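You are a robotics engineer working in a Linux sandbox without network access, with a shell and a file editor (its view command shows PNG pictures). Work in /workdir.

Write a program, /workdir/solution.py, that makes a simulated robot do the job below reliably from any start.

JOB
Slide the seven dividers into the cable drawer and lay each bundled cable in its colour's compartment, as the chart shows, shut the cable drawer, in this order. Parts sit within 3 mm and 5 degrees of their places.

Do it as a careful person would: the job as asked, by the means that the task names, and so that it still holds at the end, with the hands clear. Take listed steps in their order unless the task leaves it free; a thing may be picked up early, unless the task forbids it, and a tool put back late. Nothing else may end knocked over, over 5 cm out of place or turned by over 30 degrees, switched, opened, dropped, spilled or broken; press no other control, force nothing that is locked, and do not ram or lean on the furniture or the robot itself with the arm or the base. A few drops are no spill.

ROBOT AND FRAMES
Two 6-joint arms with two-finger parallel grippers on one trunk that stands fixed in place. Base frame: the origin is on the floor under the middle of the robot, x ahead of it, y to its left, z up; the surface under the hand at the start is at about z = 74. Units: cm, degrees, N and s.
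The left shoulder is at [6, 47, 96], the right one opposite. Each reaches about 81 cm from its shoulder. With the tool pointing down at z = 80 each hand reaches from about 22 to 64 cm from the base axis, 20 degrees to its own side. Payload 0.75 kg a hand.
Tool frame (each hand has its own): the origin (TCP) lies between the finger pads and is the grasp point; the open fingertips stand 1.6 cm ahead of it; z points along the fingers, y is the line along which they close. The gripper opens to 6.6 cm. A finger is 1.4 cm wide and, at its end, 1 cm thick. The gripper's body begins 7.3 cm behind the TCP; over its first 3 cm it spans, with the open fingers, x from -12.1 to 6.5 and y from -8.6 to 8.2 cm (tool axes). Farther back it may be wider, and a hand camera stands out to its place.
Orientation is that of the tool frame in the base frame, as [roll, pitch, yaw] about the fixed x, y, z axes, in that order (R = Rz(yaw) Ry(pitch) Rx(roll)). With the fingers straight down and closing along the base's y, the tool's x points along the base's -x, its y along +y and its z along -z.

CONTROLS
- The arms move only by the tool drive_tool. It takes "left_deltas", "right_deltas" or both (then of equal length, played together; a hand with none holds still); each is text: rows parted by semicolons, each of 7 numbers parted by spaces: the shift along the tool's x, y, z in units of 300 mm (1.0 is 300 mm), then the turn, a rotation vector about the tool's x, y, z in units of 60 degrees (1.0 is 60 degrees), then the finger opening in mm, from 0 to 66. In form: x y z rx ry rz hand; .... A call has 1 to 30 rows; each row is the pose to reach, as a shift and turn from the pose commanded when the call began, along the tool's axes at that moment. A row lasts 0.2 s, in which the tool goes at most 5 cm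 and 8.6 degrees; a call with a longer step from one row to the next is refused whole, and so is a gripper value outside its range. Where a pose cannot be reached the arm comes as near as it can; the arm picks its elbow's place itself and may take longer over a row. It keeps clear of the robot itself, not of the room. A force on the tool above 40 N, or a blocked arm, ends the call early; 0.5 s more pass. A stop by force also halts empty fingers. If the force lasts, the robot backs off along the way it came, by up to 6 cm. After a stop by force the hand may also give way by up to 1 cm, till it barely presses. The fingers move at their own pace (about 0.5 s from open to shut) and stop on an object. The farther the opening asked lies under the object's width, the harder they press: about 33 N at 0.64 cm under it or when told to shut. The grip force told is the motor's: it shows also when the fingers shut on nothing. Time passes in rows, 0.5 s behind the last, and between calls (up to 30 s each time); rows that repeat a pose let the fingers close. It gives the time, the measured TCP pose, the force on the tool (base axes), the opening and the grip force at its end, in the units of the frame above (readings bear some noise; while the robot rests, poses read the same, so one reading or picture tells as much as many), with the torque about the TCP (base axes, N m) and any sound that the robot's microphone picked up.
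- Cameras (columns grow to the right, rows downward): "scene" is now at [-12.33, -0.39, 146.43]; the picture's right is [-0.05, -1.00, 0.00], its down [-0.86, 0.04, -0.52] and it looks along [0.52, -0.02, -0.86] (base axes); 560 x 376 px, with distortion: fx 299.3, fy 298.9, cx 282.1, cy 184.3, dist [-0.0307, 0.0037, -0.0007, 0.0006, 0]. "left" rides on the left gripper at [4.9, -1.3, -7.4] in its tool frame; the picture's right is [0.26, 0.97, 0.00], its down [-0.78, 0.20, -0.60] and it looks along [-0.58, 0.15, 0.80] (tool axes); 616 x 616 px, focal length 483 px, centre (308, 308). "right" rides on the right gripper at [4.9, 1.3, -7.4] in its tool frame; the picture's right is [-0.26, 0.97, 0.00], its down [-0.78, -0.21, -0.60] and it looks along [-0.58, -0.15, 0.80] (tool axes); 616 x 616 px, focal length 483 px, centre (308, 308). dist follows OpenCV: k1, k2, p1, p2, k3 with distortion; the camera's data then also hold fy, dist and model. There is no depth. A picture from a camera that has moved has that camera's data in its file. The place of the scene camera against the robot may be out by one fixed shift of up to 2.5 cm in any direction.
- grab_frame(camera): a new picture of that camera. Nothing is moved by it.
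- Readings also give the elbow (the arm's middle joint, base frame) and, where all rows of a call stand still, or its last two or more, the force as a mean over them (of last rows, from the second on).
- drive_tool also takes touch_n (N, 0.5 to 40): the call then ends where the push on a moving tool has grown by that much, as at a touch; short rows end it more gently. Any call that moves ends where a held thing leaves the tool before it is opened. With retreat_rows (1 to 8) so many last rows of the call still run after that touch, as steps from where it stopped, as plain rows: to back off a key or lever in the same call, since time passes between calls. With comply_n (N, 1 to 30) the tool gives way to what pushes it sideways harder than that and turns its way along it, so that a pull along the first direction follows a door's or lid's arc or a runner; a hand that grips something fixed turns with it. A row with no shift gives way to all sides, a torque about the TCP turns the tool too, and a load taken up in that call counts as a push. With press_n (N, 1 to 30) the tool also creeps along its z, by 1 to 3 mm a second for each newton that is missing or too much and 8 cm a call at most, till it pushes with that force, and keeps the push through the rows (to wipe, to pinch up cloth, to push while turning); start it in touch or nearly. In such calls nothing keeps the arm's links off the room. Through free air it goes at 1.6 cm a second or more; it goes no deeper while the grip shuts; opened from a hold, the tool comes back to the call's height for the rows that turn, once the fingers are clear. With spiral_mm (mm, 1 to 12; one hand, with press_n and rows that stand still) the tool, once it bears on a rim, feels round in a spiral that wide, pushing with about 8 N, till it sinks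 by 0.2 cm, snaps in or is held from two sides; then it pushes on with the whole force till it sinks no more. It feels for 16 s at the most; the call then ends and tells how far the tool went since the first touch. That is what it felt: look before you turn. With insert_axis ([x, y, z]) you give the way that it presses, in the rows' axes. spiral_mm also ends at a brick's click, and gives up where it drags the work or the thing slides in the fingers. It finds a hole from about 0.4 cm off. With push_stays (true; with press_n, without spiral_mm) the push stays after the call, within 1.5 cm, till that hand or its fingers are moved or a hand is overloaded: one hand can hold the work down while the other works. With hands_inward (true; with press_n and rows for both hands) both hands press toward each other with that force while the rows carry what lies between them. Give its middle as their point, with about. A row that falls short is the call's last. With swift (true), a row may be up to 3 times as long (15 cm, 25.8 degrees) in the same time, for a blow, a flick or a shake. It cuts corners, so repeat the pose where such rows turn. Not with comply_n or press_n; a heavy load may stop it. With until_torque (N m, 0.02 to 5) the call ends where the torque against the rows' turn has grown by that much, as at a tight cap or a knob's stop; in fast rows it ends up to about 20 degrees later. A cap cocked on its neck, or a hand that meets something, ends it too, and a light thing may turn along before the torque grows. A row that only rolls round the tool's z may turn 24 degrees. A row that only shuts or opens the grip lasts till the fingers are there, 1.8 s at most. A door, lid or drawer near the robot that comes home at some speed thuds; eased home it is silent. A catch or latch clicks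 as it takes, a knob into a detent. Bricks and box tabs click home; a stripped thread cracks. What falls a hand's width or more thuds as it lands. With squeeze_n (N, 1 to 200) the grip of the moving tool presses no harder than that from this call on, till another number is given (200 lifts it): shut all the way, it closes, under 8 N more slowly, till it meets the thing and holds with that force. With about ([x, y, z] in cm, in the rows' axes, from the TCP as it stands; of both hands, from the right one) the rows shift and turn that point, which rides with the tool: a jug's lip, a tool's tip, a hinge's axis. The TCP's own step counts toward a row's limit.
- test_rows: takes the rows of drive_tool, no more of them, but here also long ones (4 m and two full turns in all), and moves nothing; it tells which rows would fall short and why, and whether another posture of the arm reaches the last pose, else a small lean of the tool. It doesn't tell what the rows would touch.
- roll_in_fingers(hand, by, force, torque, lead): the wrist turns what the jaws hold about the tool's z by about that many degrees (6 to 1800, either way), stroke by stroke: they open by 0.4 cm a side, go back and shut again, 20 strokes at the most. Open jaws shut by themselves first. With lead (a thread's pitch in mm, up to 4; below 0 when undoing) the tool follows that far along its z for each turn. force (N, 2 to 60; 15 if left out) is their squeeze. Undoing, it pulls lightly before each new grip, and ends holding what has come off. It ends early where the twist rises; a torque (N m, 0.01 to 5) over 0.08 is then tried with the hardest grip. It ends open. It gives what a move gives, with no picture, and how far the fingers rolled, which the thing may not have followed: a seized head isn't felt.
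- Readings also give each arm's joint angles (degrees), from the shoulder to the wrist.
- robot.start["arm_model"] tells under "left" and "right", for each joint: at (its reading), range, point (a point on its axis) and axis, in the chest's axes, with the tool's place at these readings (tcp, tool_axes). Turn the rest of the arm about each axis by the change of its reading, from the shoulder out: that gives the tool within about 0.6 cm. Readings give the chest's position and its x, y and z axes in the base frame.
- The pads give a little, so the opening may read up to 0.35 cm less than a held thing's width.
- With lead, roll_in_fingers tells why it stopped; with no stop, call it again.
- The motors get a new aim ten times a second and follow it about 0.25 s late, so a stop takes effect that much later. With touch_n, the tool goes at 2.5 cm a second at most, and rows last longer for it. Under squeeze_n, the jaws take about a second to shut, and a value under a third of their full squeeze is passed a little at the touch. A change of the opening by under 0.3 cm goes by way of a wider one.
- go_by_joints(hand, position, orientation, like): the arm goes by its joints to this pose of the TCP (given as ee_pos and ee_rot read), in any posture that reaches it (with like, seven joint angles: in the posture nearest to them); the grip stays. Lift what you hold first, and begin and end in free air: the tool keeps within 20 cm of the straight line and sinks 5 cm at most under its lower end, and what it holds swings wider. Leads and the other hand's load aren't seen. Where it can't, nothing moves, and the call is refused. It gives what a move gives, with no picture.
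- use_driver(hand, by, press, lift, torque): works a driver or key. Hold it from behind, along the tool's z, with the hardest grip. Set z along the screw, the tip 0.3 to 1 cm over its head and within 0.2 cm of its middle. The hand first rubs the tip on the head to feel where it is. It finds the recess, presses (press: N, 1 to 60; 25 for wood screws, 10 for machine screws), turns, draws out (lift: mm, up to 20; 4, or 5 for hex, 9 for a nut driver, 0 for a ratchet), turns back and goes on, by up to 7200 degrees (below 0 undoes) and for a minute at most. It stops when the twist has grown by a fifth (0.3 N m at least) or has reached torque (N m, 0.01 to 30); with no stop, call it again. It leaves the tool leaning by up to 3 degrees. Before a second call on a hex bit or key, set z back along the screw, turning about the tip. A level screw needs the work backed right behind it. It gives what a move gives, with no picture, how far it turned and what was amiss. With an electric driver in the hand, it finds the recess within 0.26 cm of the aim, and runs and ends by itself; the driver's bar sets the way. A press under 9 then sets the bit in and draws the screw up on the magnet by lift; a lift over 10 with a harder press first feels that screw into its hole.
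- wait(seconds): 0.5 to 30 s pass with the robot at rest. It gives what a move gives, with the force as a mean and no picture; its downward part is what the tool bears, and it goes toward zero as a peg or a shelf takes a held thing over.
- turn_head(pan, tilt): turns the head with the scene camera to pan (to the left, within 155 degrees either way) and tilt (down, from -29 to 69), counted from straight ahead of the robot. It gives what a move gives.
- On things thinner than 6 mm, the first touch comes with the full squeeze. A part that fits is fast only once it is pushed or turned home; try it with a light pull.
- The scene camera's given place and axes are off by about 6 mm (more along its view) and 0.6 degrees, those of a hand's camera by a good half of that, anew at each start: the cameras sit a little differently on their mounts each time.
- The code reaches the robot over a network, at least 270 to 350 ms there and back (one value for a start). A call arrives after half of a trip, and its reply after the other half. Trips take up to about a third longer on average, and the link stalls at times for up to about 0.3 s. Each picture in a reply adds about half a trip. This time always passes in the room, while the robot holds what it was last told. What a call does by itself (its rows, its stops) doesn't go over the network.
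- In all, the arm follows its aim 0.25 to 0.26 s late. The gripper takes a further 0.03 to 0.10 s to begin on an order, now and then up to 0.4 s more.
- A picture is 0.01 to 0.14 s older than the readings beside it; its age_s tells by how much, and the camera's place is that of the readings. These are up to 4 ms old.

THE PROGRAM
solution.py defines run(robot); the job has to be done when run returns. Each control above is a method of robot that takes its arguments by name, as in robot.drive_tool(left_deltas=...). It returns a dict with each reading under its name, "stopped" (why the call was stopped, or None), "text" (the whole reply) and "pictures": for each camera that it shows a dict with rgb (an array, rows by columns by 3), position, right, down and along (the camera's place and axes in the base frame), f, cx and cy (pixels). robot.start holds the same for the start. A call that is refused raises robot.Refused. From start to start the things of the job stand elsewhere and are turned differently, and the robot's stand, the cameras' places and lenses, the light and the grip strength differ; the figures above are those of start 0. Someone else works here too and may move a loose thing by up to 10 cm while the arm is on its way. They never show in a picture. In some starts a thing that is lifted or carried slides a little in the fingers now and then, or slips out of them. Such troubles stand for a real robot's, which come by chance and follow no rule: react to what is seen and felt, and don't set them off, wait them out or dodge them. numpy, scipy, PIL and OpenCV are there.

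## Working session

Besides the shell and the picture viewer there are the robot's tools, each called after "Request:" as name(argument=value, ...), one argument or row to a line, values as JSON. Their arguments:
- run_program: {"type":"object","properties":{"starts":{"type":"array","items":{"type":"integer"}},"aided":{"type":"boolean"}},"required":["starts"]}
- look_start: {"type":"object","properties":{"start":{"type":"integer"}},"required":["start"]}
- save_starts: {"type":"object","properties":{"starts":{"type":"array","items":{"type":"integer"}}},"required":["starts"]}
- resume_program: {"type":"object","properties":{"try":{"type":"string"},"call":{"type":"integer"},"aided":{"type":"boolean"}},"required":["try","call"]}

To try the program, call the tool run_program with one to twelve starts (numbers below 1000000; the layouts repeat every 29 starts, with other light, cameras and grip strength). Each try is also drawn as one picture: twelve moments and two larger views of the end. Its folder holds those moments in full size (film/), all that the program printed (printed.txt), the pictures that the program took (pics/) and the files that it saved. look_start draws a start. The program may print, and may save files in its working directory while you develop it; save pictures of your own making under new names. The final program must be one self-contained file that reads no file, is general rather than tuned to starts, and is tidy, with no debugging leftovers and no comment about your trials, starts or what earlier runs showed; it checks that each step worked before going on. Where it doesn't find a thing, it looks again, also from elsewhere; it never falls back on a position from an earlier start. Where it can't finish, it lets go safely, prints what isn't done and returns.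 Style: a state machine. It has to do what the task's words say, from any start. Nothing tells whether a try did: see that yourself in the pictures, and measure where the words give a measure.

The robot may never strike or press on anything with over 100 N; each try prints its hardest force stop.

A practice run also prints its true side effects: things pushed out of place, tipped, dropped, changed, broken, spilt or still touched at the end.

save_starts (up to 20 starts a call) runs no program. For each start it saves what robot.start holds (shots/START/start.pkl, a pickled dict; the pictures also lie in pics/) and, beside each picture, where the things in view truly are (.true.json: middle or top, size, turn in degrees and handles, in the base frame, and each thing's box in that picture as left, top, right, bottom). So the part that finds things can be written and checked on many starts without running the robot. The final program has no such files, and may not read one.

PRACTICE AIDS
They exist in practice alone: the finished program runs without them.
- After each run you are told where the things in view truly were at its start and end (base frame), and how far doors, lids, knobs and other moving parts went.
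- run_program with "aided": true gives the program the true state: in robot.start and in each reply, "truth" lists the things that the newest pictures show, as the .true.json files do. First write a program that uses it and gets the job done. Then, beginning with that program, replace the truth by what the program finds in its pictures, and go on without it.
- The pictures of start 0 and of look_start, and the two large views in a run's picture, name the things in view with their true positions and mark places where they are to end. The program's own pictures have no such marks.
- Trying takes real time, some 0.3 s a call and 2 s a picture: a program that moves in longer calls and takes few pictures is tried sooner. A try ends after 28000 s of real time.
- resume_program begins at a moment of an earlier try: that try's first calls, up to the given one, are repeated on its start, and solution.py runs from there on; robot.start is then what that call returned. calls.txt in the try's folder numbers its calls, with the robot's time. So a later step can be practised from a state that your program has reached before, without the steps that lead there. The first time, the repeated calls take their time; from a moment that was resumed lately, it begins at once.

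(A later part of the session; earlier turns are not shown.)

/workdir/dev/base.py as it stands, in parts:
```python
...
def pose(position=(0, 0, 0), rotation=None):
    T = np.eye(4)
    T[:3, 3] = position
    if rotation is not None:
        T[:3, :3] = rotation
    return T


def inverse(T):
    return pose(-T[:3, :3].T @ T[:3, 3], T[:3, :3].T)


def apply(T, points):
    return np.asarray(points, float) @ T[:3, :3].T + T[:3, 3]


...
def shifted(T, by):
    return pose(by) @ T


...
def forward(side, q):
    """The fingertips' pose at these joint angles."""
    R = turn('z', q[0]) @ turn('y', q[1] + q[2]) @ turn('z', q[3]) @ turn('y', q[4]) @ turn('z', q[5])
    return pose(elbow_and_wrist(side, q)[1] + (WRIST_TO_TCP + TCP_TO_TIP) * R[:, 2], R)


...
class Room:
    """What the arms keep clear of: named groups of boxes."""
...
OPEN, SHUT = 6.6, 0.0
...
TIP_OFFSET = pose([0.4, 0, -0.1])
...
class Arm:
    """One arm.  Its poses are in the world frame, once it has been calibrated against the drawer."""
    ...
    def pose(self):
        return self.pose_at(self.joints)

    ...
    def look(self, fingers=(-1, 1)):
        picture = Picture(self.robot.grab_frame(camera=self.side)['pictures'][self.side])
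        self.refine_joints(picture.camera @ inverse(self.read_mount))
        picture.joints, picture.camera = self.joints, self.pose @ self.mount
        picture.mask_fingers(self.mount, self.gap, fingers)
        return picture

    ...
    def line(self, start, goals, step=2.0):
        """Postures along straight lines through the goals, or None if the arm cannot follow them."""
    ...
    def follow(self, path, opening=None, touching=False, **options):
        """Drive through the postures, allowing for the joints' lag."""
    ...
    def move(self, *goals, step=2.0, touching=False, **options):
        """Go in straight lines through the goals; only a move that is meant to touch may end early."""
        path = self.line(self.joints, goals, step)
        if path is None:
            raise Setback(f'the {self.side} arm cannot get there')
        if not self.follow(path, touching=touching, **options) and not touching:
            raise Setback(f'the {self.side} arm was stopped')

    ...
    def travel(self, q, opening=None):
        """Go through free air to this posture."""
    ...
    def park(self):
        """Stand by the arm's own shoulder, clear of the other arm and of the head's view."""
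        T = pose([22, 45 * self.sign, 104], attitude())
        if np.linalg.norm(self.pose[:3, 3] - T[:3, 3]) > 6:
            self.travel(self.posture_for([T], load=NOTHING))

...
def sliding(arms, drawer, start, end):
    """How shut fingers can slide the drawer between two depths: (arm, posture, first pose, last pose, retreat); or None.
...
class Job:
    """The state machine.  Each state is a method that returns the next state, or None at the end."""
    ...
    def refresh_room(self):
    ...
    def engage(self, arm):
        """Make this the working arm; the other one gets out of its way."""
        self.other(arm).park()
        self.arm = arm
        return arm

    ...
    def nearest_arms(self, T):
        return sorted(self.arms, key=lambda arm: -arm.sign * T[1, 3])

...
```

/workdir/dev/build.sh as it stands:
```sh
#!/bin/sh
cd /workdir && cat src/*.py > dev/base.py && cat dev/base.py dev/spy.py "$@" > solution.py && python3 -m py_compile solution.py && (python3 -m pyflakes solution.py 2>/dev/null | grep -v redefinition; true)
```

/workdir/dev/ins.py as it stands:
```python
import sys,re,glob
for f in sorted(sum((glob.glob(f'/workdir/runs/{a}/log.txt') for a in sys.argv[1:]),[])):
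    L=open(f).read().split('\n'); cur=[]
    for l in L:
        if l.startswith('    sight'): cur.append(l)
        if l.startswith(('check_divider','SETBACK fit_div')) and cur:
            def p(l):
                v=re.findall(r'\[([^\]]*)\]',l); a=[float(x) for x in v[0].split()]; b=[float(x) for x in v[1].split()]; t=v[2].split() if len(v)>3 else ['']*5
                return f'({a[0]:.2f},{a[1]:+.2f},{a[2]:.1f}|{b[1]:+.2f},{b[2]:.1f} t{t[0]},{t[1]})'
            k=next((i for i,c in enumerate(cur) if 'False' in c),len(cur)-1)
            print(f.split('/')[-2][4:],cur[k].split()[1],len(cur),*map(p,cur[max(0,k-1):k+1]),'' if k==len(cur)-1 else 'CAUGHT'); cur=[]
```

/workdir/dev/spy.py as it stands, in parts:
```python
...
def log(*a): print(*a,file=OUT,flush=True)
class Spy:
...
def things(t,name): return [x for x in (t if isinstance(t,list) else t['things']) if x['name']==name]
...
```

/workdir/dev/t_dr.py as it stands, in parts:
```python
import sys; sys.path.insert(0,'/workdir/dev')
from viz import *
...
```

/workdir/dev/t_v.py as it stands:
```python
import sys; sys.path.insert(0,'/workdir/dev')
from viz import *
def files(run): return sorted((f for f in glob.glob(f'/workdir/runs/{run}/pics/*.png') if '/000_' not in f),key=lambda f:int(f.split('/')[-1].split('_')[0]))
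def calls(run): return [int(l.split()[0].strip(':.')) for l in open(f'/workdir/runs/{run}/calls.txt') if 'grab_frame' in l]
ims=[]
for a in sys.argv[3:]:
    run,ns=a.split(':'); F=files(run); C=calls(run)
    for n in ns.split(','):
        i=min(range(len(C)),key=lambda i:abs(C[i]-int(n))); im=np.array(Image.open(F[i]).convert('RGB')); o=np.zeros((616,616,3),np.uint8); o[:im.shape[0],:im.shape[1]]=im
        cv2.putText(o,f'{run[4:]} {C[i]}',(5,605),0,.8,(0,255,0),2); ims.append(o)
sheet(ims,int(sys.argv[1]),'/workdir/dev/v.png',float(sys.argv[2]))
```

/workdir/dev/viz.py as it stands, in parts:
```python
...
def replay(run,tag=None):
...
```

Request:
run_program(
  starts=[1,3,5,17],
  aided=true,
)

```text
start 1: the program ran to its end; ended at 1347 s after 574 calls; force stops 12, the hardest at 40 N; side effects: none; picture: runs/021_start1/film.png
truly, at the start (base frame, cm): divider middle [40.6, -40.8, 76.6], turned -114.0 degrees; divider middle [39.4, -43.6, 76.6], turned -114.0 degrees; divider middle [38.1, -46.4, 76.6], turned -114.0 degrees; divider middle [36.9, -49.3, 76.6], turned -114.0 degrees; divider middle [35.6, -52.1, 76.6], turned -114.0 degrees; divider middle [34.4, -54.9, 76.6], turned -114.0 degrees; divider middle [33.1, -57.8, 76.6], turned -114.0 degrees; bundled cable middle [31.6, -6.9, 75.1], turned -160.0 degrees; bundled cable middle [34.1, -33.4, 75.1], turned 179.0 degrees; bundled cable middle [39.0, 34.7, 75.1], turned -146.0 degrees; bundled cable middle [28.8, -16.8, 75.1], turned -90.0 degrees; bundled cable middle [43.7, -5.5, 75.1], turned -101.0 degrees; bundled cable middle [34.8, 21.2, 75.1], turned -93.0 degrees; bundled cable middle [37.7, -15.0, 75.1], turned -173.0 degrees; bundled cable middle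 [27.4, 7.4, 75.1], turned 71.0 degrees; cable drawer middle [53.4, -16.5, 77.1], slid to 17.0 (shut 0.0, open 17.0)
truly, at the end (base frame, cm): divider middle [55.2, 1.5, 77.8], turned -90.0 degrees; divider middle [55.2, -4.5, 77.8], turned -90.0 degrees; divider middle [55.2, -10.5, 77.8], turned -90.0 degrees; divider middle [55.1, -16.5, 77.8], turned -90.0 degrees; divider middle [55.1, -22.5, 77.8], turned -90.0 degrees; divider middle [55.2, -28.5, 77.8], turned -90.0 degrees; divider middle [55.2, -34.5, 77.8], turned -90.0 degrees; bundled cable middle [54.9, 4.1, 76.9], turned -175.0 degrees; bundled cable middle [54.5, -1.9, 76.9], turned -172.0 degrees; bundled cable middle [39.0, 34.7, 75.1], turned -146.0 degrees; bundled cable middle [54.9, -13.5, 76.9], turned -179.0 degrees; bundled cable middle [43.7, -5.5, 75.1], turned -101.0 degrees; bundled cable middle [34.8, 21.2, 75.1], turned -93.0 degrees; bundled cable middle [54.9, -31.3, 76.9], turned -179.0 degrees; bundled cable middle [54.7, -37.6, 76.9], turned -1.0 degrees; cable drawer middle [53.4, -16.5, 77.1], slid to 17.0 (shut 0.0, open 17.0)
truly, parts that move: cable drawer slides from 0 (shut) to 170 (open) mm: 170 at the start, 170 to 170 on the way, 170 at the end
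take_cable: the left hand lost what it held
take_cable: the fingers missed the cable
take_cable: the fingers missed the cable
take_cable: the fingers missed the cable
take_cable: the left hand lost what it held
take_cable: the left arm was held up on its way
take_cable: the left arm was held up on its way
take_cable: the fingers missed the cable
take_cable: the fingers missed the cable
take_cable: the fingers missed the cable
Not done: the black cable, the green cable, the yellow cable, shutting the drawer

start 3: the program ran to its end; ended at 1009 s after 444 calls; force stops 1, the hardest at 40 N; side effects: none; picture: runs/021_start3/film.png
truly, at the start (base frame, cm): divider middle [38.2, -16.9, 76.6], turned -81.0 degrees; divider middle [38.6, -19.9, 76.6], turned -81.0 degrees; divider middle [39.1, -23.0, 76.6], turned -81.0 degrees; divider middle [39.6, -26.1, 76.6], turned -81.0 degrees; divider middle [40.0, -29.1, 76.6], turned -81.0 degrees; divider middle [40.5, -32.2, 76.6], turned -81.0 degrees; divider middle [41.0, -35.3, 76.6], turned -81.0 degrees; bundled cable middle [40.1, 3.8, 75.1], turned -90.0 degrees; bundled cable middle [43.0, -10.2, 75.1], turned -2.0 degrees; bundled cable middle [40.2, 54.4, 75.1], turned -166.0 degrees; bundled cable middle [30.7, -5.8, 75.1], turned -84.0 degrees; bundled cable middle [46.2, 17.8, 75.1], turned 0.0 degrees; bundled cable middle [38.9, 40.3, 75.1], turned -14.0 degrees; bundled cable middle [33.8, 16.6, 75.1], turned 176.0 degrees; bundled cable middle [43.3, 30.2, 75.1], turned -36.0 degrees; cable drawer middle [58.4, 8.5, 77.1], slid to 17.0 (shut 0.0, open 17.0)
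truly, at the end (base frame, cm): 
truly, parts that move: cable drawer slides from 0 (shut) to 170 (open) mm: 170 at the start, 17.3 to 170 on the way, 17.3 at the end
Done.

start 5: the program ran to its end; ended at 888 s after 399 calls; force stops 5, the hardest at 40 N; side effects: none; picture: runs/021_start5/film.png
truly, at the start (base frame, cm): divider middle [41.2, -15.8, 76.6], turned -103.0 degrees; divider middle [40.5, -18.9, 76.6], turned -103.0 degrees; divider middle [39.8, -21.9, 76.6], turned -103.0 degrees; divider middle [39.1, -24.9, 76.6], turned -103.0 degrees; divider middle [38.5, -27.9, 76.6], turned -103.0 degrees; divider middle [37.8, -31.0, 76.6], turned -103.0 degrees; divider middle [37.1, -34.0, 76.6], turned -103.0 degrees; bundled cable middle [46.1, 7.8, 75.1], turned 8.0 degrees; bundled cable middle [36.7, -6.5, 75.1], turned -162.0 degrees; bundled cable middle [34.9, 39.3, 75.1], turned 136.0 degrees; bundled cable middle [34.9, 8.4, 75.1], turned 109.0 degrees; bundled cable middle [41.3, 22.8, 75.1], turned 3.0 degrees; bundled cable middle [49.3, 44.4, 75.1], turned 14.0 degrees; bundled cable middle [45.6, 15.4, 75.1], turned -169.0 degrees; bundled cable middle [43.0, 29.1, 75.1], turned -15.0 degrees; cable drawer middle [58.4, 8.5, 77.1], slid to 17.0 (shut 0.0, open 17.0)
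truly, at the end (base frame, cm): 
truly, parts that move: cable drawer slides from 0 (shut) to 170 (open) mm: 170 at the start, 101 to 170 on the way, 101.3 at the end
lay_cable: the left arm was held up on its way
check_cable: the white cable does not lie in its compartment
survey: not everything is in sight
survey: not everything is in sight
survey: not everything is in sight
survey: not everything is in sight
survey: not everything is in sight
survey: not everything is in sight
survey: not everything is in sight
survey: not everything is in sight
Not done: the white cable, the grey cable, the black cable, the blue cable, the green cable, the yellow cable, the pink cable, the red cable, shutting the drawer

start 17: the program ran to its end; ended at 707 s after 264 calls; force stops 0; side effects: none; picture: runs/021_start17/film.png
truly, at the start (base frame, cm): divider middle [40.4, -32.1, 76.6], turned -116.0 degrees; divider middle [39.0, -34.9, 76.6], turned -116.0 degrees; divider middle [37.7, -37.7, 76.6], turned -116.0 degrees; divider middle [36.3, -40.5, 76.6], turned -116.0 degrees; divider middle [35.0, -43.3, 76.6], turned -116.0 degrees; divider middle [33.6, -46.0, 76.6], turned -116.0 degrees; divider middle [32.3, -48.8, 76.6], turned -116.0 degrees; bundled cable middle [40.5, -5.7, 75.1], turned -178.0 degrees; bundled cable middle [37.0, -20.6, 75.1], turned -150.0 degrees; bundled cable middle [32.6, 39.0, 75.1], turned -86.0 degrees; bundled cable middle [31.6, -11.3, 75.1], turned -10.0 degrees; bundled cable middle [38.1, 40.7, 75.1], turned 89.0 degrees; bundled cable middle [30.8, 10.1, 75.1], turned 114.0 degrees; bundled cable middle [31.8, 1.2, 75.1], turned 176.0 degrees; bundled cable middle [41.2, 10.1, 75.1], turned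 -56.0 degrees; cable drawer middle [53.4, -6.5, 77.1], slid to 17.0 (shut 0.0, open 17.0)
truly, at the end (base frame, cm): divider middle [39.9, -31.8, 76.6], turned -116.0 degrees; divider middle [39.0, -34.9, 76.6], turned -116.0 degrees; divider middle [37.7, -37.7, 76.6], turned -116.0 degrees; divider middle [36.3, -40.4, 76.6], turned -116.0 degrees; divider middle [35.0, -43.2, 76.6], turned -116.0 degrees; divider middle [33.7, -46.0, 76.6], turned -116.0 degrees; divider middle [32.3, -48.8, 76.6], turned -116.0 degrees; bundled cable middle [40.5, -5.7, 75.1], turned -178.0 degrees; bundled cable middle [37.0, -20.6, 75.1], turned -150.0 degrees; bundled cable middle [32.6, 39.0, 75.1], turned -86.0 degrees; bundled cable middle [31.6, -11.3, 75.1], turned -10.0 degrees; bundled cable middle [38.1, 40.7, 75.1], turned 89.0 degrees; bundled cable middle [30.8, 10.1, 75.1], turned 114.0 degrees; bundled cable middle [31.8, 1.2, 75.1], turned 176.0 degrees; bundled cable middle [41.2, 10.1, 75.1], turned -56.0 degrees; cable drawer middle [53.4, -6.5, 77.1], slid to 17.0 (shut 0.0, open 17.0)
truly, parts that move: cable drawer slides from 0 (shut) to 170 (open) mm: 170 at the start, 170 to 170 on the way, 170 at the end
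lift_divider: the right hand lost what it held
take_stray: the fingers missed the divider
take_stray: the fingers missed the divider
take_stray: the fingers missed the divider
take_stray: the fingers missed the divider
take_stray: the fingers missed the divider
take_stray: the fingers missed the divider
take_stray: the fingers missed the divider
take_stray: the fingers missed the divider
take_stray: the fingers missed the divider
Not done: the divider of groove 1, the divider of groove 2, the divider of groove 3, the divider of groove 4, the divider of groove 5, the divider of groove 6, the divider of groove 7, the white cable, the grey cable, the black cable, the blue cable, the green cable, the yellow cable, the pink cable, the red cable, shutting the drawer
```

```bash
cd /workdir && python3 dev/ins.py '021*' | cut -c1-130; awk '/^take_cable/{f=1} f' runs/021_start3/log.txt | grep -v -E "^(choose|lay_cable|check_cable|take_cable)|track|opened" | cut -c1-200
```

```text
start1 49 5 (-7.29,-0.05,5.1|-0.08,5.0 t0.2,0.) (-7.54,-0.07,2.9|-0.02,2.8 t0.,0.) 
start1 75 5 (-7.26,-0.11,4.7|-0.11,4.5 t0.2,-0.1) (-7.47,-0.06,2.6|-0.04,2.5 t-0.1,0.) 
start1 96 4 (-7.19,-0.08,5.2|-0.14,5.0 t0.2,-0.1) (-7.53,-0.06,2.8|-0.03,2.6 t-0.1,0.) 
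start1 117 4 (-7.33,-0.04,5.0|-0.03,4.8 t0.1,0.) (-7.51,-0.03,2.8|+0.00,2.6 t-0.1,0.) 
start1 140 5 (-7.32,-0.10,4.9|-0.14,4.7 t0.1,-0.1) (-7.51,+0.00,2.7|-0.02,2.5 t-0.1,0.) 
start1 161 4 (-7.39,+0.01,5.0|+0.02,4.8 t0.,0.) (-7.54,-0.02,2.9|+0.01,2.7 t0.,0.) 
start1 224 9 (-7.46,-0.05,4.9|-0.03,4.7 t0.,-0.1) (-7.49,+0.06,2.7|+0.04,2.6 t0.,0.) 
start3 46 4 (-7.39,+0.13,5.2|+0.07,4.9 t0.1,0.1) (-7.51,-0.04,2.5|-0.01,2.6 t-0.1,0.) 
start3 71 6 (-7.52,-0.04,4.8|-0.13,4.6 t0.,-0.1) (-7.41,+0.05,2.6|+0.02,2.5 t0.,0.) 
start3 107 9 (-7.22,-0.06,5.0|-0.16,5.2 t0.1,0.) (-7.08,-0.06,2.8|+0.22,4.0 t0.1,0.2) CAUGHT
start3 155 6 (-7.65,-0.04,4.7|-0.02,4.6 t0.,0.2) (-7.60,-0.19,2.6|-0.19,2.4 t0.1,0.1) 
start3 195 6 (-7.27,-0.02,4.8|-0.09,4.7 t0.3,0.) (-7.58,+0.04,2.8|+0.02,2.7 t,) 
start3 235 6 (-7.31,+0.13,4.7|+0.09,4.6 t,) (-7.51,-0.09,2.5|-0.06,2.3 t,) 
start3 280 8 (-7.27,-0.05,4.5|-0.13,4.4 t,) (-7.33,+0.06,2.5|-0.03,2.7 t,) 
start5 46 4 (-7.10,+0.08,5.2|+0.15,5.1 t0.2,0.1) (-7.50,-0.03,2.9|+0.02,2.8 t0.,0.) 
start5 67 4 (-7.39,-0.15,4.7|-0.16,4.5 t0.,-0.2) (-7.32,+0.09,2.5|+0.05,2.4 t0.,-0.1) 
start5 107 4 (-7.30,-0.07,4.8|-0.08,4.7 t0.1,0.) (-7.47,-0.09,2.7|-0.05,2.6 t0.,0.1) 
start5 144 4 (-7.35,-0.07,4.9|+0.01,4.8 t0.1,0.) (-7.45,-0.00,2.8|+0.02,2.6 t0.,0.) 
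start5 186 5 (-7.44,-0.12,5.0|-0.09,4.8 t0.,-0.1) (-7.47,-0.06,2.7|-0.02,2.6 t-0.1,0.) 
start5 226 5 (-7.33,-0.12,5.0|-0.15,4.9 t0.1,-0.1) (-7.47,-0.01,2.6|+0.01,2.5 t,) 
start5 279 12 (-7.18,+0.13,4.7|+0.11,4.5 t,) (-7.43,+0.21,2.6|+0.24,2.4 t,) 
  plan white left [ 0.   -0.43] [ 0.34  0.   -0.94] 4.8 spot None
  sight white 287 [0.8 0.  0. ] 0.83 true None
   hand [ 0.25  0.05  0.07 -0.06  0.31 -0.64]
   gap 1.98
  drop [0. 0. 1.]
   lowered [ 0.13 -0.23  0.22 -0.43 -0.61  0.14] 1.98
  CABLE white left [0.2 0.2 3. ] 0.35 true None
  plan grey left [ 0.   -0.39] [ 0.53 -0.23 -0.82] 4.8 spot None
  sight grey 302 [ 0.2  0.  -2. ] 0.82 true None
   hand [-0.09 -0.31 -0.37  0.06 -0.26  0.36]
   gap 1.88
  drop [ 0.   -0.47  2.2 ]
   lowered [ 0.05 -0.13  0.3  -0.62 -0.27  0.53] 1.88
  CABLE grey left [-0.7  1.5  2. ] 0.46 true None
  plan black left [ 0.   -0.43] [ 0.34  0.   -0.94] 4.8 spot None
  sight black 318 [ 0.3 -0.2 -3. ] 0.69 true None
   hand [ 0.01 -0.29  0.01  0.54  0.08 -0.93]
   gap 1.94
  drop [0. 0. 1.]
   lowered [ 0.16 -0.15  0.46 -0.41 -0.35  0.02] 1.95
  CABLE black left [ 0.2 -0.1 -1. ] 0.4 true [ 0.2   0.   -0.05 -1.    2.4 ]
  plan blue left [ 0.   -0.43] [ 0.34  0.   -0.94] 4.8 spot None
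  sight blue 333 [ 0.1 -0.1 -4. ] 0.72 true [-0.62  0.09 -0.05 -2.14  2.3 ]
   hand [ 0.26  0.22 -0.02 -0.29  0.63 -0.2 ]
   gap 1.96
  drop [0. 0. 1.]
   lowered [ 0.2  -0.22  0.52 -0.28 -0.57  0.02] 1.96
  CABLE blue left [ 0.4 -0.3  1. ] 0.64 true None
  plan green left [ 0.   -0.39] [ 0.53  0.   -0.85] 4.8 spot None
  sight green 348 [0.4 0.2 0. ] 0.78 true None
   hand [ 0.11  0.19 -0.08 -0.27  0.29  0.15]
   gap 1.96
  drop [-0.8 -0.   1.4]
   lowered [ 0.05 -0.11  0.33  0.13  0.07 -0.09] 1.95
  CABLE green left [-1.  -0.1 -2. ] 0.71 true None
  plan yellow left [ 0.   -0.35] [ 0.69 -0.15 -0.7 ] 4.8 spot None
  sight yellow 363 [ 0.4  0.  -2. ] 0.71 true None
   hand [-0.15  0.01 -0.05 -0.   -0.38 -0.97]
   gap 1.92
  drop [-0.8 -0.3  2.4]
   lowered [ 0.26  0.35 -0.07  0.47 -0.09  0.28] 1.92
  CABLE yellow left [-0.7  0.7  6. ] 0.71 true None
  plan pink left [ 0.   -0.45] [ 0.26  0.   -0.97] 4.8 spot [37.06  0.  ]
  sight pink 379 [-0.3 -0.1  2. ] 0.68 true None
   hand [-0.03 -0.18 -0.11  0.04 -0.03 -0.34]
   gap 1.94
  drop [0.  0.  0.2]
   lowered [ 0.05  0.26 -0.04  0.76  0.02  0.25] 1.95
  plan pink right [ 0.   -0.41] [ 0.44  0.   -0.9 ] 4.8 spot None
  sight pink 394 [0.5 0.3 0. ] 0.77 true None
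   hand [-0.01 -0.03 -0.03  0.05 -0.22 -0.4 ]
   gap 2.01
  drop [-1.4  0.   1.2]
   lowered [ 0.09  0.05  0.26  0.51 -0.24 -0.37] 2.01
  CABLE pink right [-1.6  0.1 -7. ] 0.44 true None
  plan red left [ 0.   -0.45] [ 0.26  0.   -0.97] 4.8 spot [37.06  0.  ]
  sight red 410 [ 0.2 -0.3  0. ] 0.72 true None
   hand [ 0.07  0.06 -0.01 -0.12  0.21 -0.35]
   gap 1.99
  drop [0.  0.  0.2]
   lowered [ 0.13 -0.06 -0.06  0.08 -0.2  -0.03] 1.95
  plan red right [ 0.   -0.43] [ 0.34  0.   -0.94] 4.8 spot None
  sight red 424 [0.4 0.3 0. ] 0.7 true None
   hand [ 0.16  0.08 -0.19  0.21 -0.23 -0.33]
   gap 1.95
  drop [0.  0.  0.8]
   lowered [ 0.05  0.29  0.32  0.8  -0.3  -0.3 ] 1.96
  CABLE red right [ 0.1  0.1 -2. ] 0.6 true None
shut 437 979.4
   !! 442 drive_tool .1] heard: thud stops so far: 1, the hardest at 40 N stopped in row 12 (left hand): the force on the tool passed its limit at 40 N (the readings are from after the stop); the comm
  slid 17.0 short 0.39510741655070564 F [-10.1   4.9   4.3]
```

View /workdir/runs/021_start3/film.png

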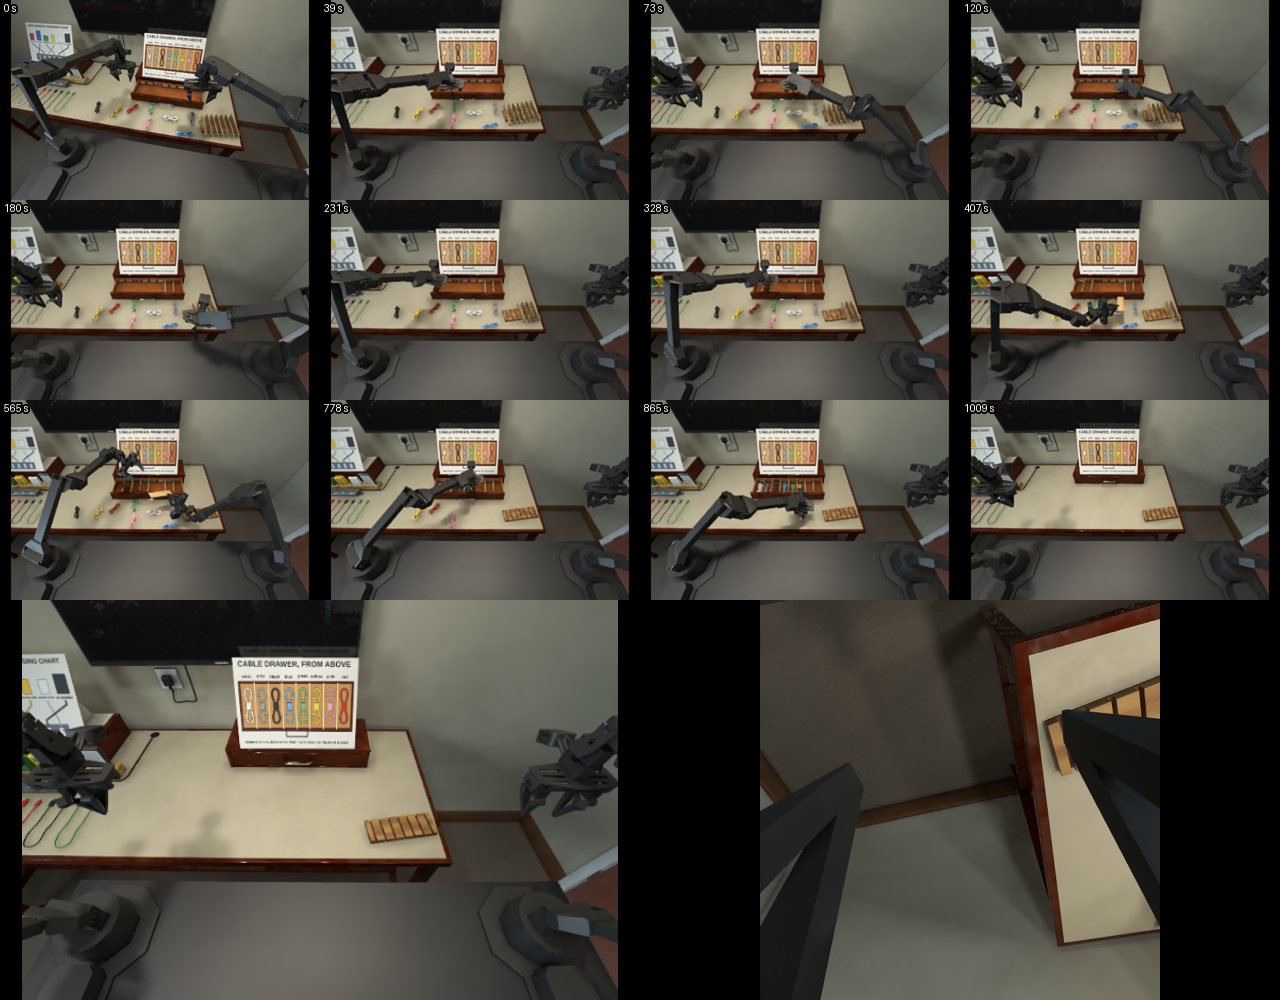

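```bash
cd /workdir && ls runs/021_start3 runs/021_start3/film; tail -9 runs/021_start3/calls.txt | cut -c1-400; python3 - <<'E'
import sys; sys.path.insert(0,'/workdir/dev')
from viz import *
F=[a for t,a,k in replay('021_start3','follow')]
for a in F[-6:]:
    side,path,start,end=a[:4]
    print(side,len(path),'start',forward(side,start)[:3,3],'goal',forward(side,path[-1])[:3,3],'end',forward(side,end)[:3,3],end,a[6:8])
E
grep calibrated runs/021_start3/log.txt
```

```text
runs/021_start3:
calls.txt
dump.pkl
film
film.png
log.txt
pics
printed.txt
solution.py

runs/021_start3/film:
00_0s.png
01_39s.png
02_73s.png
03_120s.png
04_180s.png
05_231s.png
06_328s.png
07_407s.png
08_565s.png
09_778s.png
10_865s.png
11_1009s.png
436 979.4 s drive_tool
437 979.7 s grab_frame
438 984.9 s drive_tool
439 990.7 s drive_tool
440 992.5 s drive_tool
441 997.9 s drive_tool
442 1001.1 s drive_tool
443 1002.4 s drive_tool
444 1009.2 s drive_tool
left 23 start [ 24.58  44.61 103.7 ] goal [49.43 16.77 82.14] end [49.67 17.08 82.36] [-49.23  32.48 110.17 -80.81 -39.49  46.23] [False, True]
left 3 start [49.67 17.08 82.36] goal [49.42 16.73 80.13] end [49.56 16.98 80.17] [-49.33  35.66 109.68 -78.19 -39.64  42.31] [False, True]
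left 21 start [49.56 16.98 80.17] goal [65.91 16.89 80.1 ] end [65.79 16.82 79.98] [-35.7   52.19  73.48 -98.27 -29.09  77.98] [True, True]
left 13 start [65.79 16.82 79.98] goal [68.8  16.93 80.09] end [67.52 16.31 79.69] [ -34.96   55.6    66.44 -105.89  -29.11   86.68] [True, False]
left 1 start [67.52 16.31 79.69] goal [66.02 16.3  80.69] end [66.04 16.32 80.98] [ -35.93   51.8    71.84 -102.28  -29.51   82.04] [True, True]
left 28 start [66.04 16.32 80.98] goal [ 24.49  44.7  103.8 ] end [ 24.21  44.71 103.65] [ -8.42 -34.22 122.21   1.05  91.18  -9.6 ] [False, True]
  calibrated 6 [0.21 0.18 0.03 0.11 0.09 0.13] [ 0.28  0.08 -0.14 -1.91  0.3   1.61] [-1.94  0.91  0.06]
  calibrated 6 [0.21 0.18 0.03 0.11 0.09 0.13] [ 0.28  0.08 -0.14 -1.91  0.3   1.61] [-1.94  0.91  0.06]
  calibrated 6 [0.35 0.08 0.05 0.09 0.24 0.21] [ 0.86  0.28 -0.11 -2.33  0.07 -1.95] [-2.15  0.7   0.21]
  calibrated 6 [0.35 0.08 0.04 0.08 0.19 0.2 ] [ 0.86  0.27 -0.12 -2.33  0.09 -1.97] [-2.15  0.7   0.19]
```

```bash
cd /workdir && cat > dev/x_push.py <<'E'
def run(robot):
    robot=Spy(robot); arm=Arm(robot,'left',Room()); arm.opening=0
    def show():
        arm.look(); t1=things(robot.truth or [],'cable drawer')
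        robot.grab_frame(camera='scene'); t=things(robot.truth or [],'cable drawer')
        log(robot.n,forward('left',arm.joints)[:3,3],arm.force,[{k:v for k,v in x.items() if k in('centre','slid','joint','open','value')} for x in t+t1])
    show(); log(things(robot.truth,'cable drawer'))
    T=forward('left',arm.joints)
    for k in range(1,9):
        arm.move(shifted(T@TIP_OFFSET,[0.4*k,0,0]),step=0.2,touching=True); show()
        if np.linalg.norm(arm.force)>33: break
    arm.move(shifted(arm.pose,[-1.5,0,1]),touching=True); show()
    arm.move(shifted(arm.pose,[-3,0,2]),touching=True); show()
E
dev/build.sh dev/x_push.py; python3 -c "
from PIL import Image
im=Image.open('/workdir/runs/021_start3/film/11_1009s.png'); print(im.size); w,h=im.size
im.crop((int(w*.3),int(h*.2),int(w*.65),int(h*.5))).resize((1000,int(1000*h*.3/(w*.35))),Image.LANCZOS).save('/workdir/dev/v.png')"
```

```text
(640, 400)
```

Request:
resume_program(
  try="021_start3",
  call=441,
  aided=true,
)

```text
start 3: the program crashed; ended at 982 s after 3 calls; force stops 1, the hardest at 40 N; side effects: none; picture: runs/022_start3/film.png
truly, at the start (base frame, cm): divider middle [38.2, -16.9, 76.6], turned -81.0 degrees; divider middle [38.6, -19.9, 76.6], turned -81.0 degrees; divider middle [39.1, -23.0, 76.6], turned -81.0 degrees; divider middle [39.6, -26.1, 76.6], turned -81.0 degrees; divider middle [40.0, -29.1, 76.6], turned -81.0 degrees; divider middle [40.5, -32.2, 76.6], turned -81.0 degrees; divider middle [41.0, -35.3, 76.6], turned -81.0 degrees; bundled cable middle [40.1, 3.8, 75.1], turned -90.0 degrees; bundled cable middle [43.0, -10.2, 75.1], turned -2.0 degrees; bundled cable middle [40.2, 54.4, 75.1], turned -166.0 degrees; bundled cable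 middle [30.7, -5.8, 75.1], turned -84.0 degrees; bundled cable middle [46.2, 17.8, 75.1], turned 0.0 degrees; bundled cable middle [38.9, 40.3, 75.1], turned -14.0 degrees; bundled cable middle [33.8, 16.6, 75.1], turned 176.0 degrees; bundled cable middle [43.3, 30.2, 75.1], turned -36.0 degrees; cable drawer middle [58.4, 8.5, 77.1], slid to 17.0 (shut 0.0, open 17.0)
truly, at the end (base frame, cm): 
truly, parts that move: cable drawer slides from 0 (shut) to 170 (open) mm: 170 at the start, 169.7 to 170 on the way, 169.9 at the end
Traceback (most recent call last):
  File "solution.py", line 1992, in run
    arm.move(shifted(T@TIP_OFFSET,[0.4*k,0,0]),step=0.2,touching=True); show()
    ~~~~~~~~^^^^^^^^^^^^^^^^^^^^^^^^^^^^^^^^^^^^^^^^^^^^^^^^^^^^^^^^^^
  File "solution.py", line 1008, in move
    raise Setback(f'the {self.side} arm cannot get there')
<run_path>.Setback: the left arm cannot get there
```

```bash
cd /workdir && cat > dev/x_push.py <<'E'
def choose(self):
    self.refresh_room(); robot=self.robot
    arm,q,start,end,retreat=sliding(self.nearest_arms(self.drawer),self.open_drawer,0,17)
    inward=self.open_drawer[:3,0]
    def show():
        robot.grab_frame(camera='scene'); t=things(robot.truth or [],'cable drawer'); arm.look(); t+=things(robot.truth or [],'cable drawer')
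        log(robot.n,apply(inverse(self.open_drawer),arm.pose[:3,3]),arm.force,[(x['centre'],x.get('slid'),x.get('joint')) for x in t])
        return t
    self.engage(arm).travel(q,SHUT); log(show())
    arm.move(start,step=1.0); show()
    arm.move(shifted(end,-3*inward),step=0.8,touching=True); show()
    for k in np.arange(-2.5,1.1,0.5):
        ok=arm.follow(arm.line(arm.joints,[shifted(end,k*inward)],0.2),touching=True); show()
        if not ok: break
    arm.move(shifted(arm.pose,retreat),touching=True); show()
    arm.park(); show()
Job.choose=choose
E
dev/build.sh dev/x_push.py
```

```text
(no output)
```

Request:
run_program(
  starts=[3],
  aided=true,
)

```text
start 3: the program ran to its end; ended at 137 s after 69 calls; force stops 1, the hardest at 40 N; side effects: none; picture: runs/023_start3/film.png
truly, at the start (base frame, cm): divider middle [38.2, -16.9, 76.6], turned -81.0 degrees; divider middle [38.6, -19.9, 76.6], turned -81.0 degrees; divider middle [39.1, -23.0, 76.6], turned -81.0 degrees; divider middle [39.6, -26.1, 76.6], turned -81.0 degrees; divider middle [40.0, -29.1, 76.6], turned -81.0 degrees; divider middle [40.5, -32.2, 76.6], turned -81.0 degrees; divider middle [41.0, -35.3, 76.6], turned -81.0 degrees; bundled cable middle [40.1, 3.8, 75.1], turned -90.0 degrees; bundled cable middle [43.0, -10.2, 75.1], turned -2.0 degrees; bundled cable middle [40.2, 54.4, 75.1], turned -166.0 degrees; bundled cable middle [30.7, -5.8, 75.1], turned -84.0 degrees; bundled cable middle [46.2, 17.8, 75.1], turned 0.0 degrees; bundled cable middle [38.9, 40.3, 75.1], turned -14.0 degrees; bundled cable middle [33.8, 16.6, 75.1], turned 176.0 degrees; bundled cable middle [43.3, 30.2, 75.1], turned -36.0 degrees; cable drawer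 middle [58.4, 8.5, 77.1], slid to 17.0 (shut 0.0, open 17.0)
truly, at the end (base frame, cm): divider middle [38.2, -16.9, 76.6], turned -81.0 degrees; divider middle [38.6, -19.9, 76.6], turned -81.0 degrees; divider middle [39.1, -23.0, 76.6], turned -81.0 degrees; divider middle [39.6, -26.1, 76.6], turned -81.0 degrees; divider middle [40.0, -29.1, 76.6], turned -81.0 degrees; divider middle [40.5, -32.2, 76.6], turned -81.0 degrees; divider middle [41.0, -35.3, 76.6], turned -81.0 degrees; bundled cable middle [40.1, 3.8, 75.1], turned -90.0 degrees; bundled cable middle [43.0, -10.2, 75.1], turned -2.0 degrees; bundled cable middle [40.2, 54.4, 75.1], turned -166.0 degrees; bundled cable middle [30.7, -5.8, 75.1], turned -84.0 degrees; bundled cable middle [46.2, 17.8, 75.1], turned 0.0 degrees; bundled cable middle [38.9, 40.3, 75.1], turned -14.0 degrees; bundled cable middle [33.8, 16.6, 75.1], turned 176.0 degrees; bundled cable middle [43.3, 30.2, 75.1], turned -36.0 degrees; cable drawer middle [75.4, 8.5, 77.1], slid to -0.0 (shut 0.0, open 17.0)
truly, parts that move: cable drawer slides from 0 (shut) to 170 (open) mm: 170 at the start, -0 to 170 on the way, -0 at the end
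Not done: the divider of groove 1, the divider of groove 2, the divider of groove 3, the divider of groove 4, the divider of groove 5, the divider of groove 6, the divider of groove 7, the white cable, the grey cable, the black cable, the blue cable, the green cable, the yellow cable, the pink cable, the red cable, shutting the drawer
```

```bash
cd /workdir && tail -18 runs/023_start3/log.txt | cut -c1-600; python3 dev/t_v.py 3 0.6 023_start3:38,41,50,56,59,62
```

```text
  calibrated 6 [0.37 0.08 0.06 0.12 0.25 0.18] [ 0.92  0.29 -0.12 -2.32  0.07 -1.95] [-2.01  0.63  0.21]
  calibrated 6 [0.36 0.08 0.06 0.12 0.23 0.18] [ 0.92  0.28 -0.13 -2.32  0.08 -1.96] [-2.01  0.63  0.2 ]
choose 29 72.2
33 [-10.75   9.16   6.05] [-5.6  6.9  4.2] [([58.4, 8.5, 77.1], None, None), ([58.4, 8.5, 77.1], None, None)]
[{'name': 'cable drawer', 'centre': [58.4, 8.5, 77.1], 'handles': [[47.7, 8.5, 79.4]], 'moves': 'slides', 'axis': [-1.0, 0.0, 0.0], 'now': 17.0, 'shut_open': [0.0, 17.0]}, {'name': 'cable drawer', 'centre': [58.4, 8.5, 77.1], 'handles': [[47.7, 8.5, 79.4]], 'moves': 'slides', 'axis': [-1.0, 0.0, 0.0], 'now': 17.0, 'shut_open': [0.0, 17.0]}]
36 [-10.72   9.24   3.91] [-5.3  6.8  5.5] [([58.4, 8.5, 77.1], None, None), ([58.4, 8.5, 77.1], None, None)]
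39 [4.33 8.66 3.89] [-13.5   9.3   7. ] [([72.5, 8.5, 77.1], None, None), ([72.5, 8.5, 77.1], None, None)]
42 [4.82 8.57 3.85] [-14.    9.    6.1] [([73.0, 8.5, 77.1], None, None), ([73.0, 8.5, 77.1], None, None)]
45 [5.23 8.46 3.88] [-14.1   9.3   6. ] [([73.4, 8.5, 77.1], None, None), ([73.4, 8.5, 77.1], None, None)]
48 [5.64 8.37 3.87] [-15.1   8.2   6.7] [([73.8, 8.5, 77.1], None, None), ([73.9, 8.5, 77.1], None, None)]
51 [6.22 8.31 3.87] [-14.6   9.6   6.2] [([74.4, 8.5, 77.1], None, None), ([74.4, 8.5, 77.1], None, None)]
54 [6.7  8.27 3.85] [-15.3   8.6   5.8] [([74.9, 8.5, 77.1], None, None), ([74.9, 8.5, 77.1], None, None)]
57 [7.18 8.23 3.83] [-17.   10.1   6.9] [([75.4, 8.5, 77.1], None, None), ([75.4, 8.5, 77.1], None, None)]
60 [7.21 8.05 3.69] [-33.   15.2  12.5] [([75.4, 8.5, 77.1], None, None), ([75.4, 8.5, 77.1], None, None)]
   !! 61 drive_tool 0] stops so far: 1, the hardest at 40 N stopped in row 7 (left hand): the force on the tool passed its limit at 40 N (the readings are from after the stop); the commanded pose is now the measured one
63 [7.09 7.63 3.52] [ 5.  -3.1 -1.4] [([75.4, 8.5, 77.1], None, None), ([75.4, 8.5, 77.1], None, None)]
66 [5.73 7.57 4.81] [ 13.4 -10.7  -8.2] [([75.4, 8.5, 77.1], None, None), ([75.4, 8.5, 77.1], None, None)]
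69 [-36.16  35.87  28.48] [ 6.8 -1.5  5.1] [([75.4, 8.5, 77.1], None, None), ([75.4, 8.5, 77.1], None, None)]
```

View /workdir/dev/v.png

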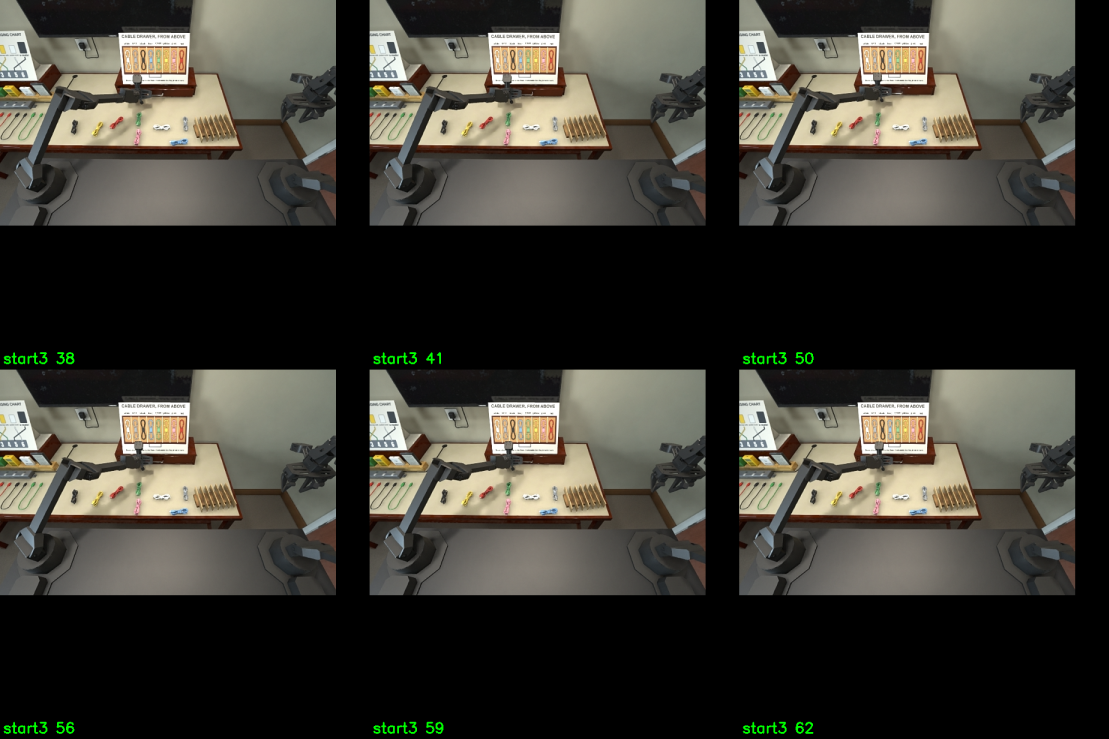

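```bash
cd /workdir && grep -E "^(choose|take_cable|shut)" runs/021_start3/log.txt | tail -22 | grep choose | tr '\n' ' '; python3 dev/t_v.py 3 0.7 021_start3:299,315,330,376,407,437; python3 -c "
from PIL import Image
import numpy as np
o=[]
for f in ('021_start3/film/11_1009s.png','023_start3/film/11_137s.png'):
    im=Image.open('/workdir/runs/'+f).convert('RGB'); w,h=im.size
    o.append(np.array(im.crop((210,110,400,200)).resize((1140,540),Image.BICUBIC)))
Image.fromarray(np.vstack(o)).save('/workdir/dev/c.png')"
```

```text
choose 285 619.8 choose 300 654.7 choose 316 693.3 choose 331 726.6 choose 346 759.2 choose 361 789.7 choose 376 826.5 choose 391 866.9 choose 407 904.8 choose 421 940.0 choose 437 979.4 
```

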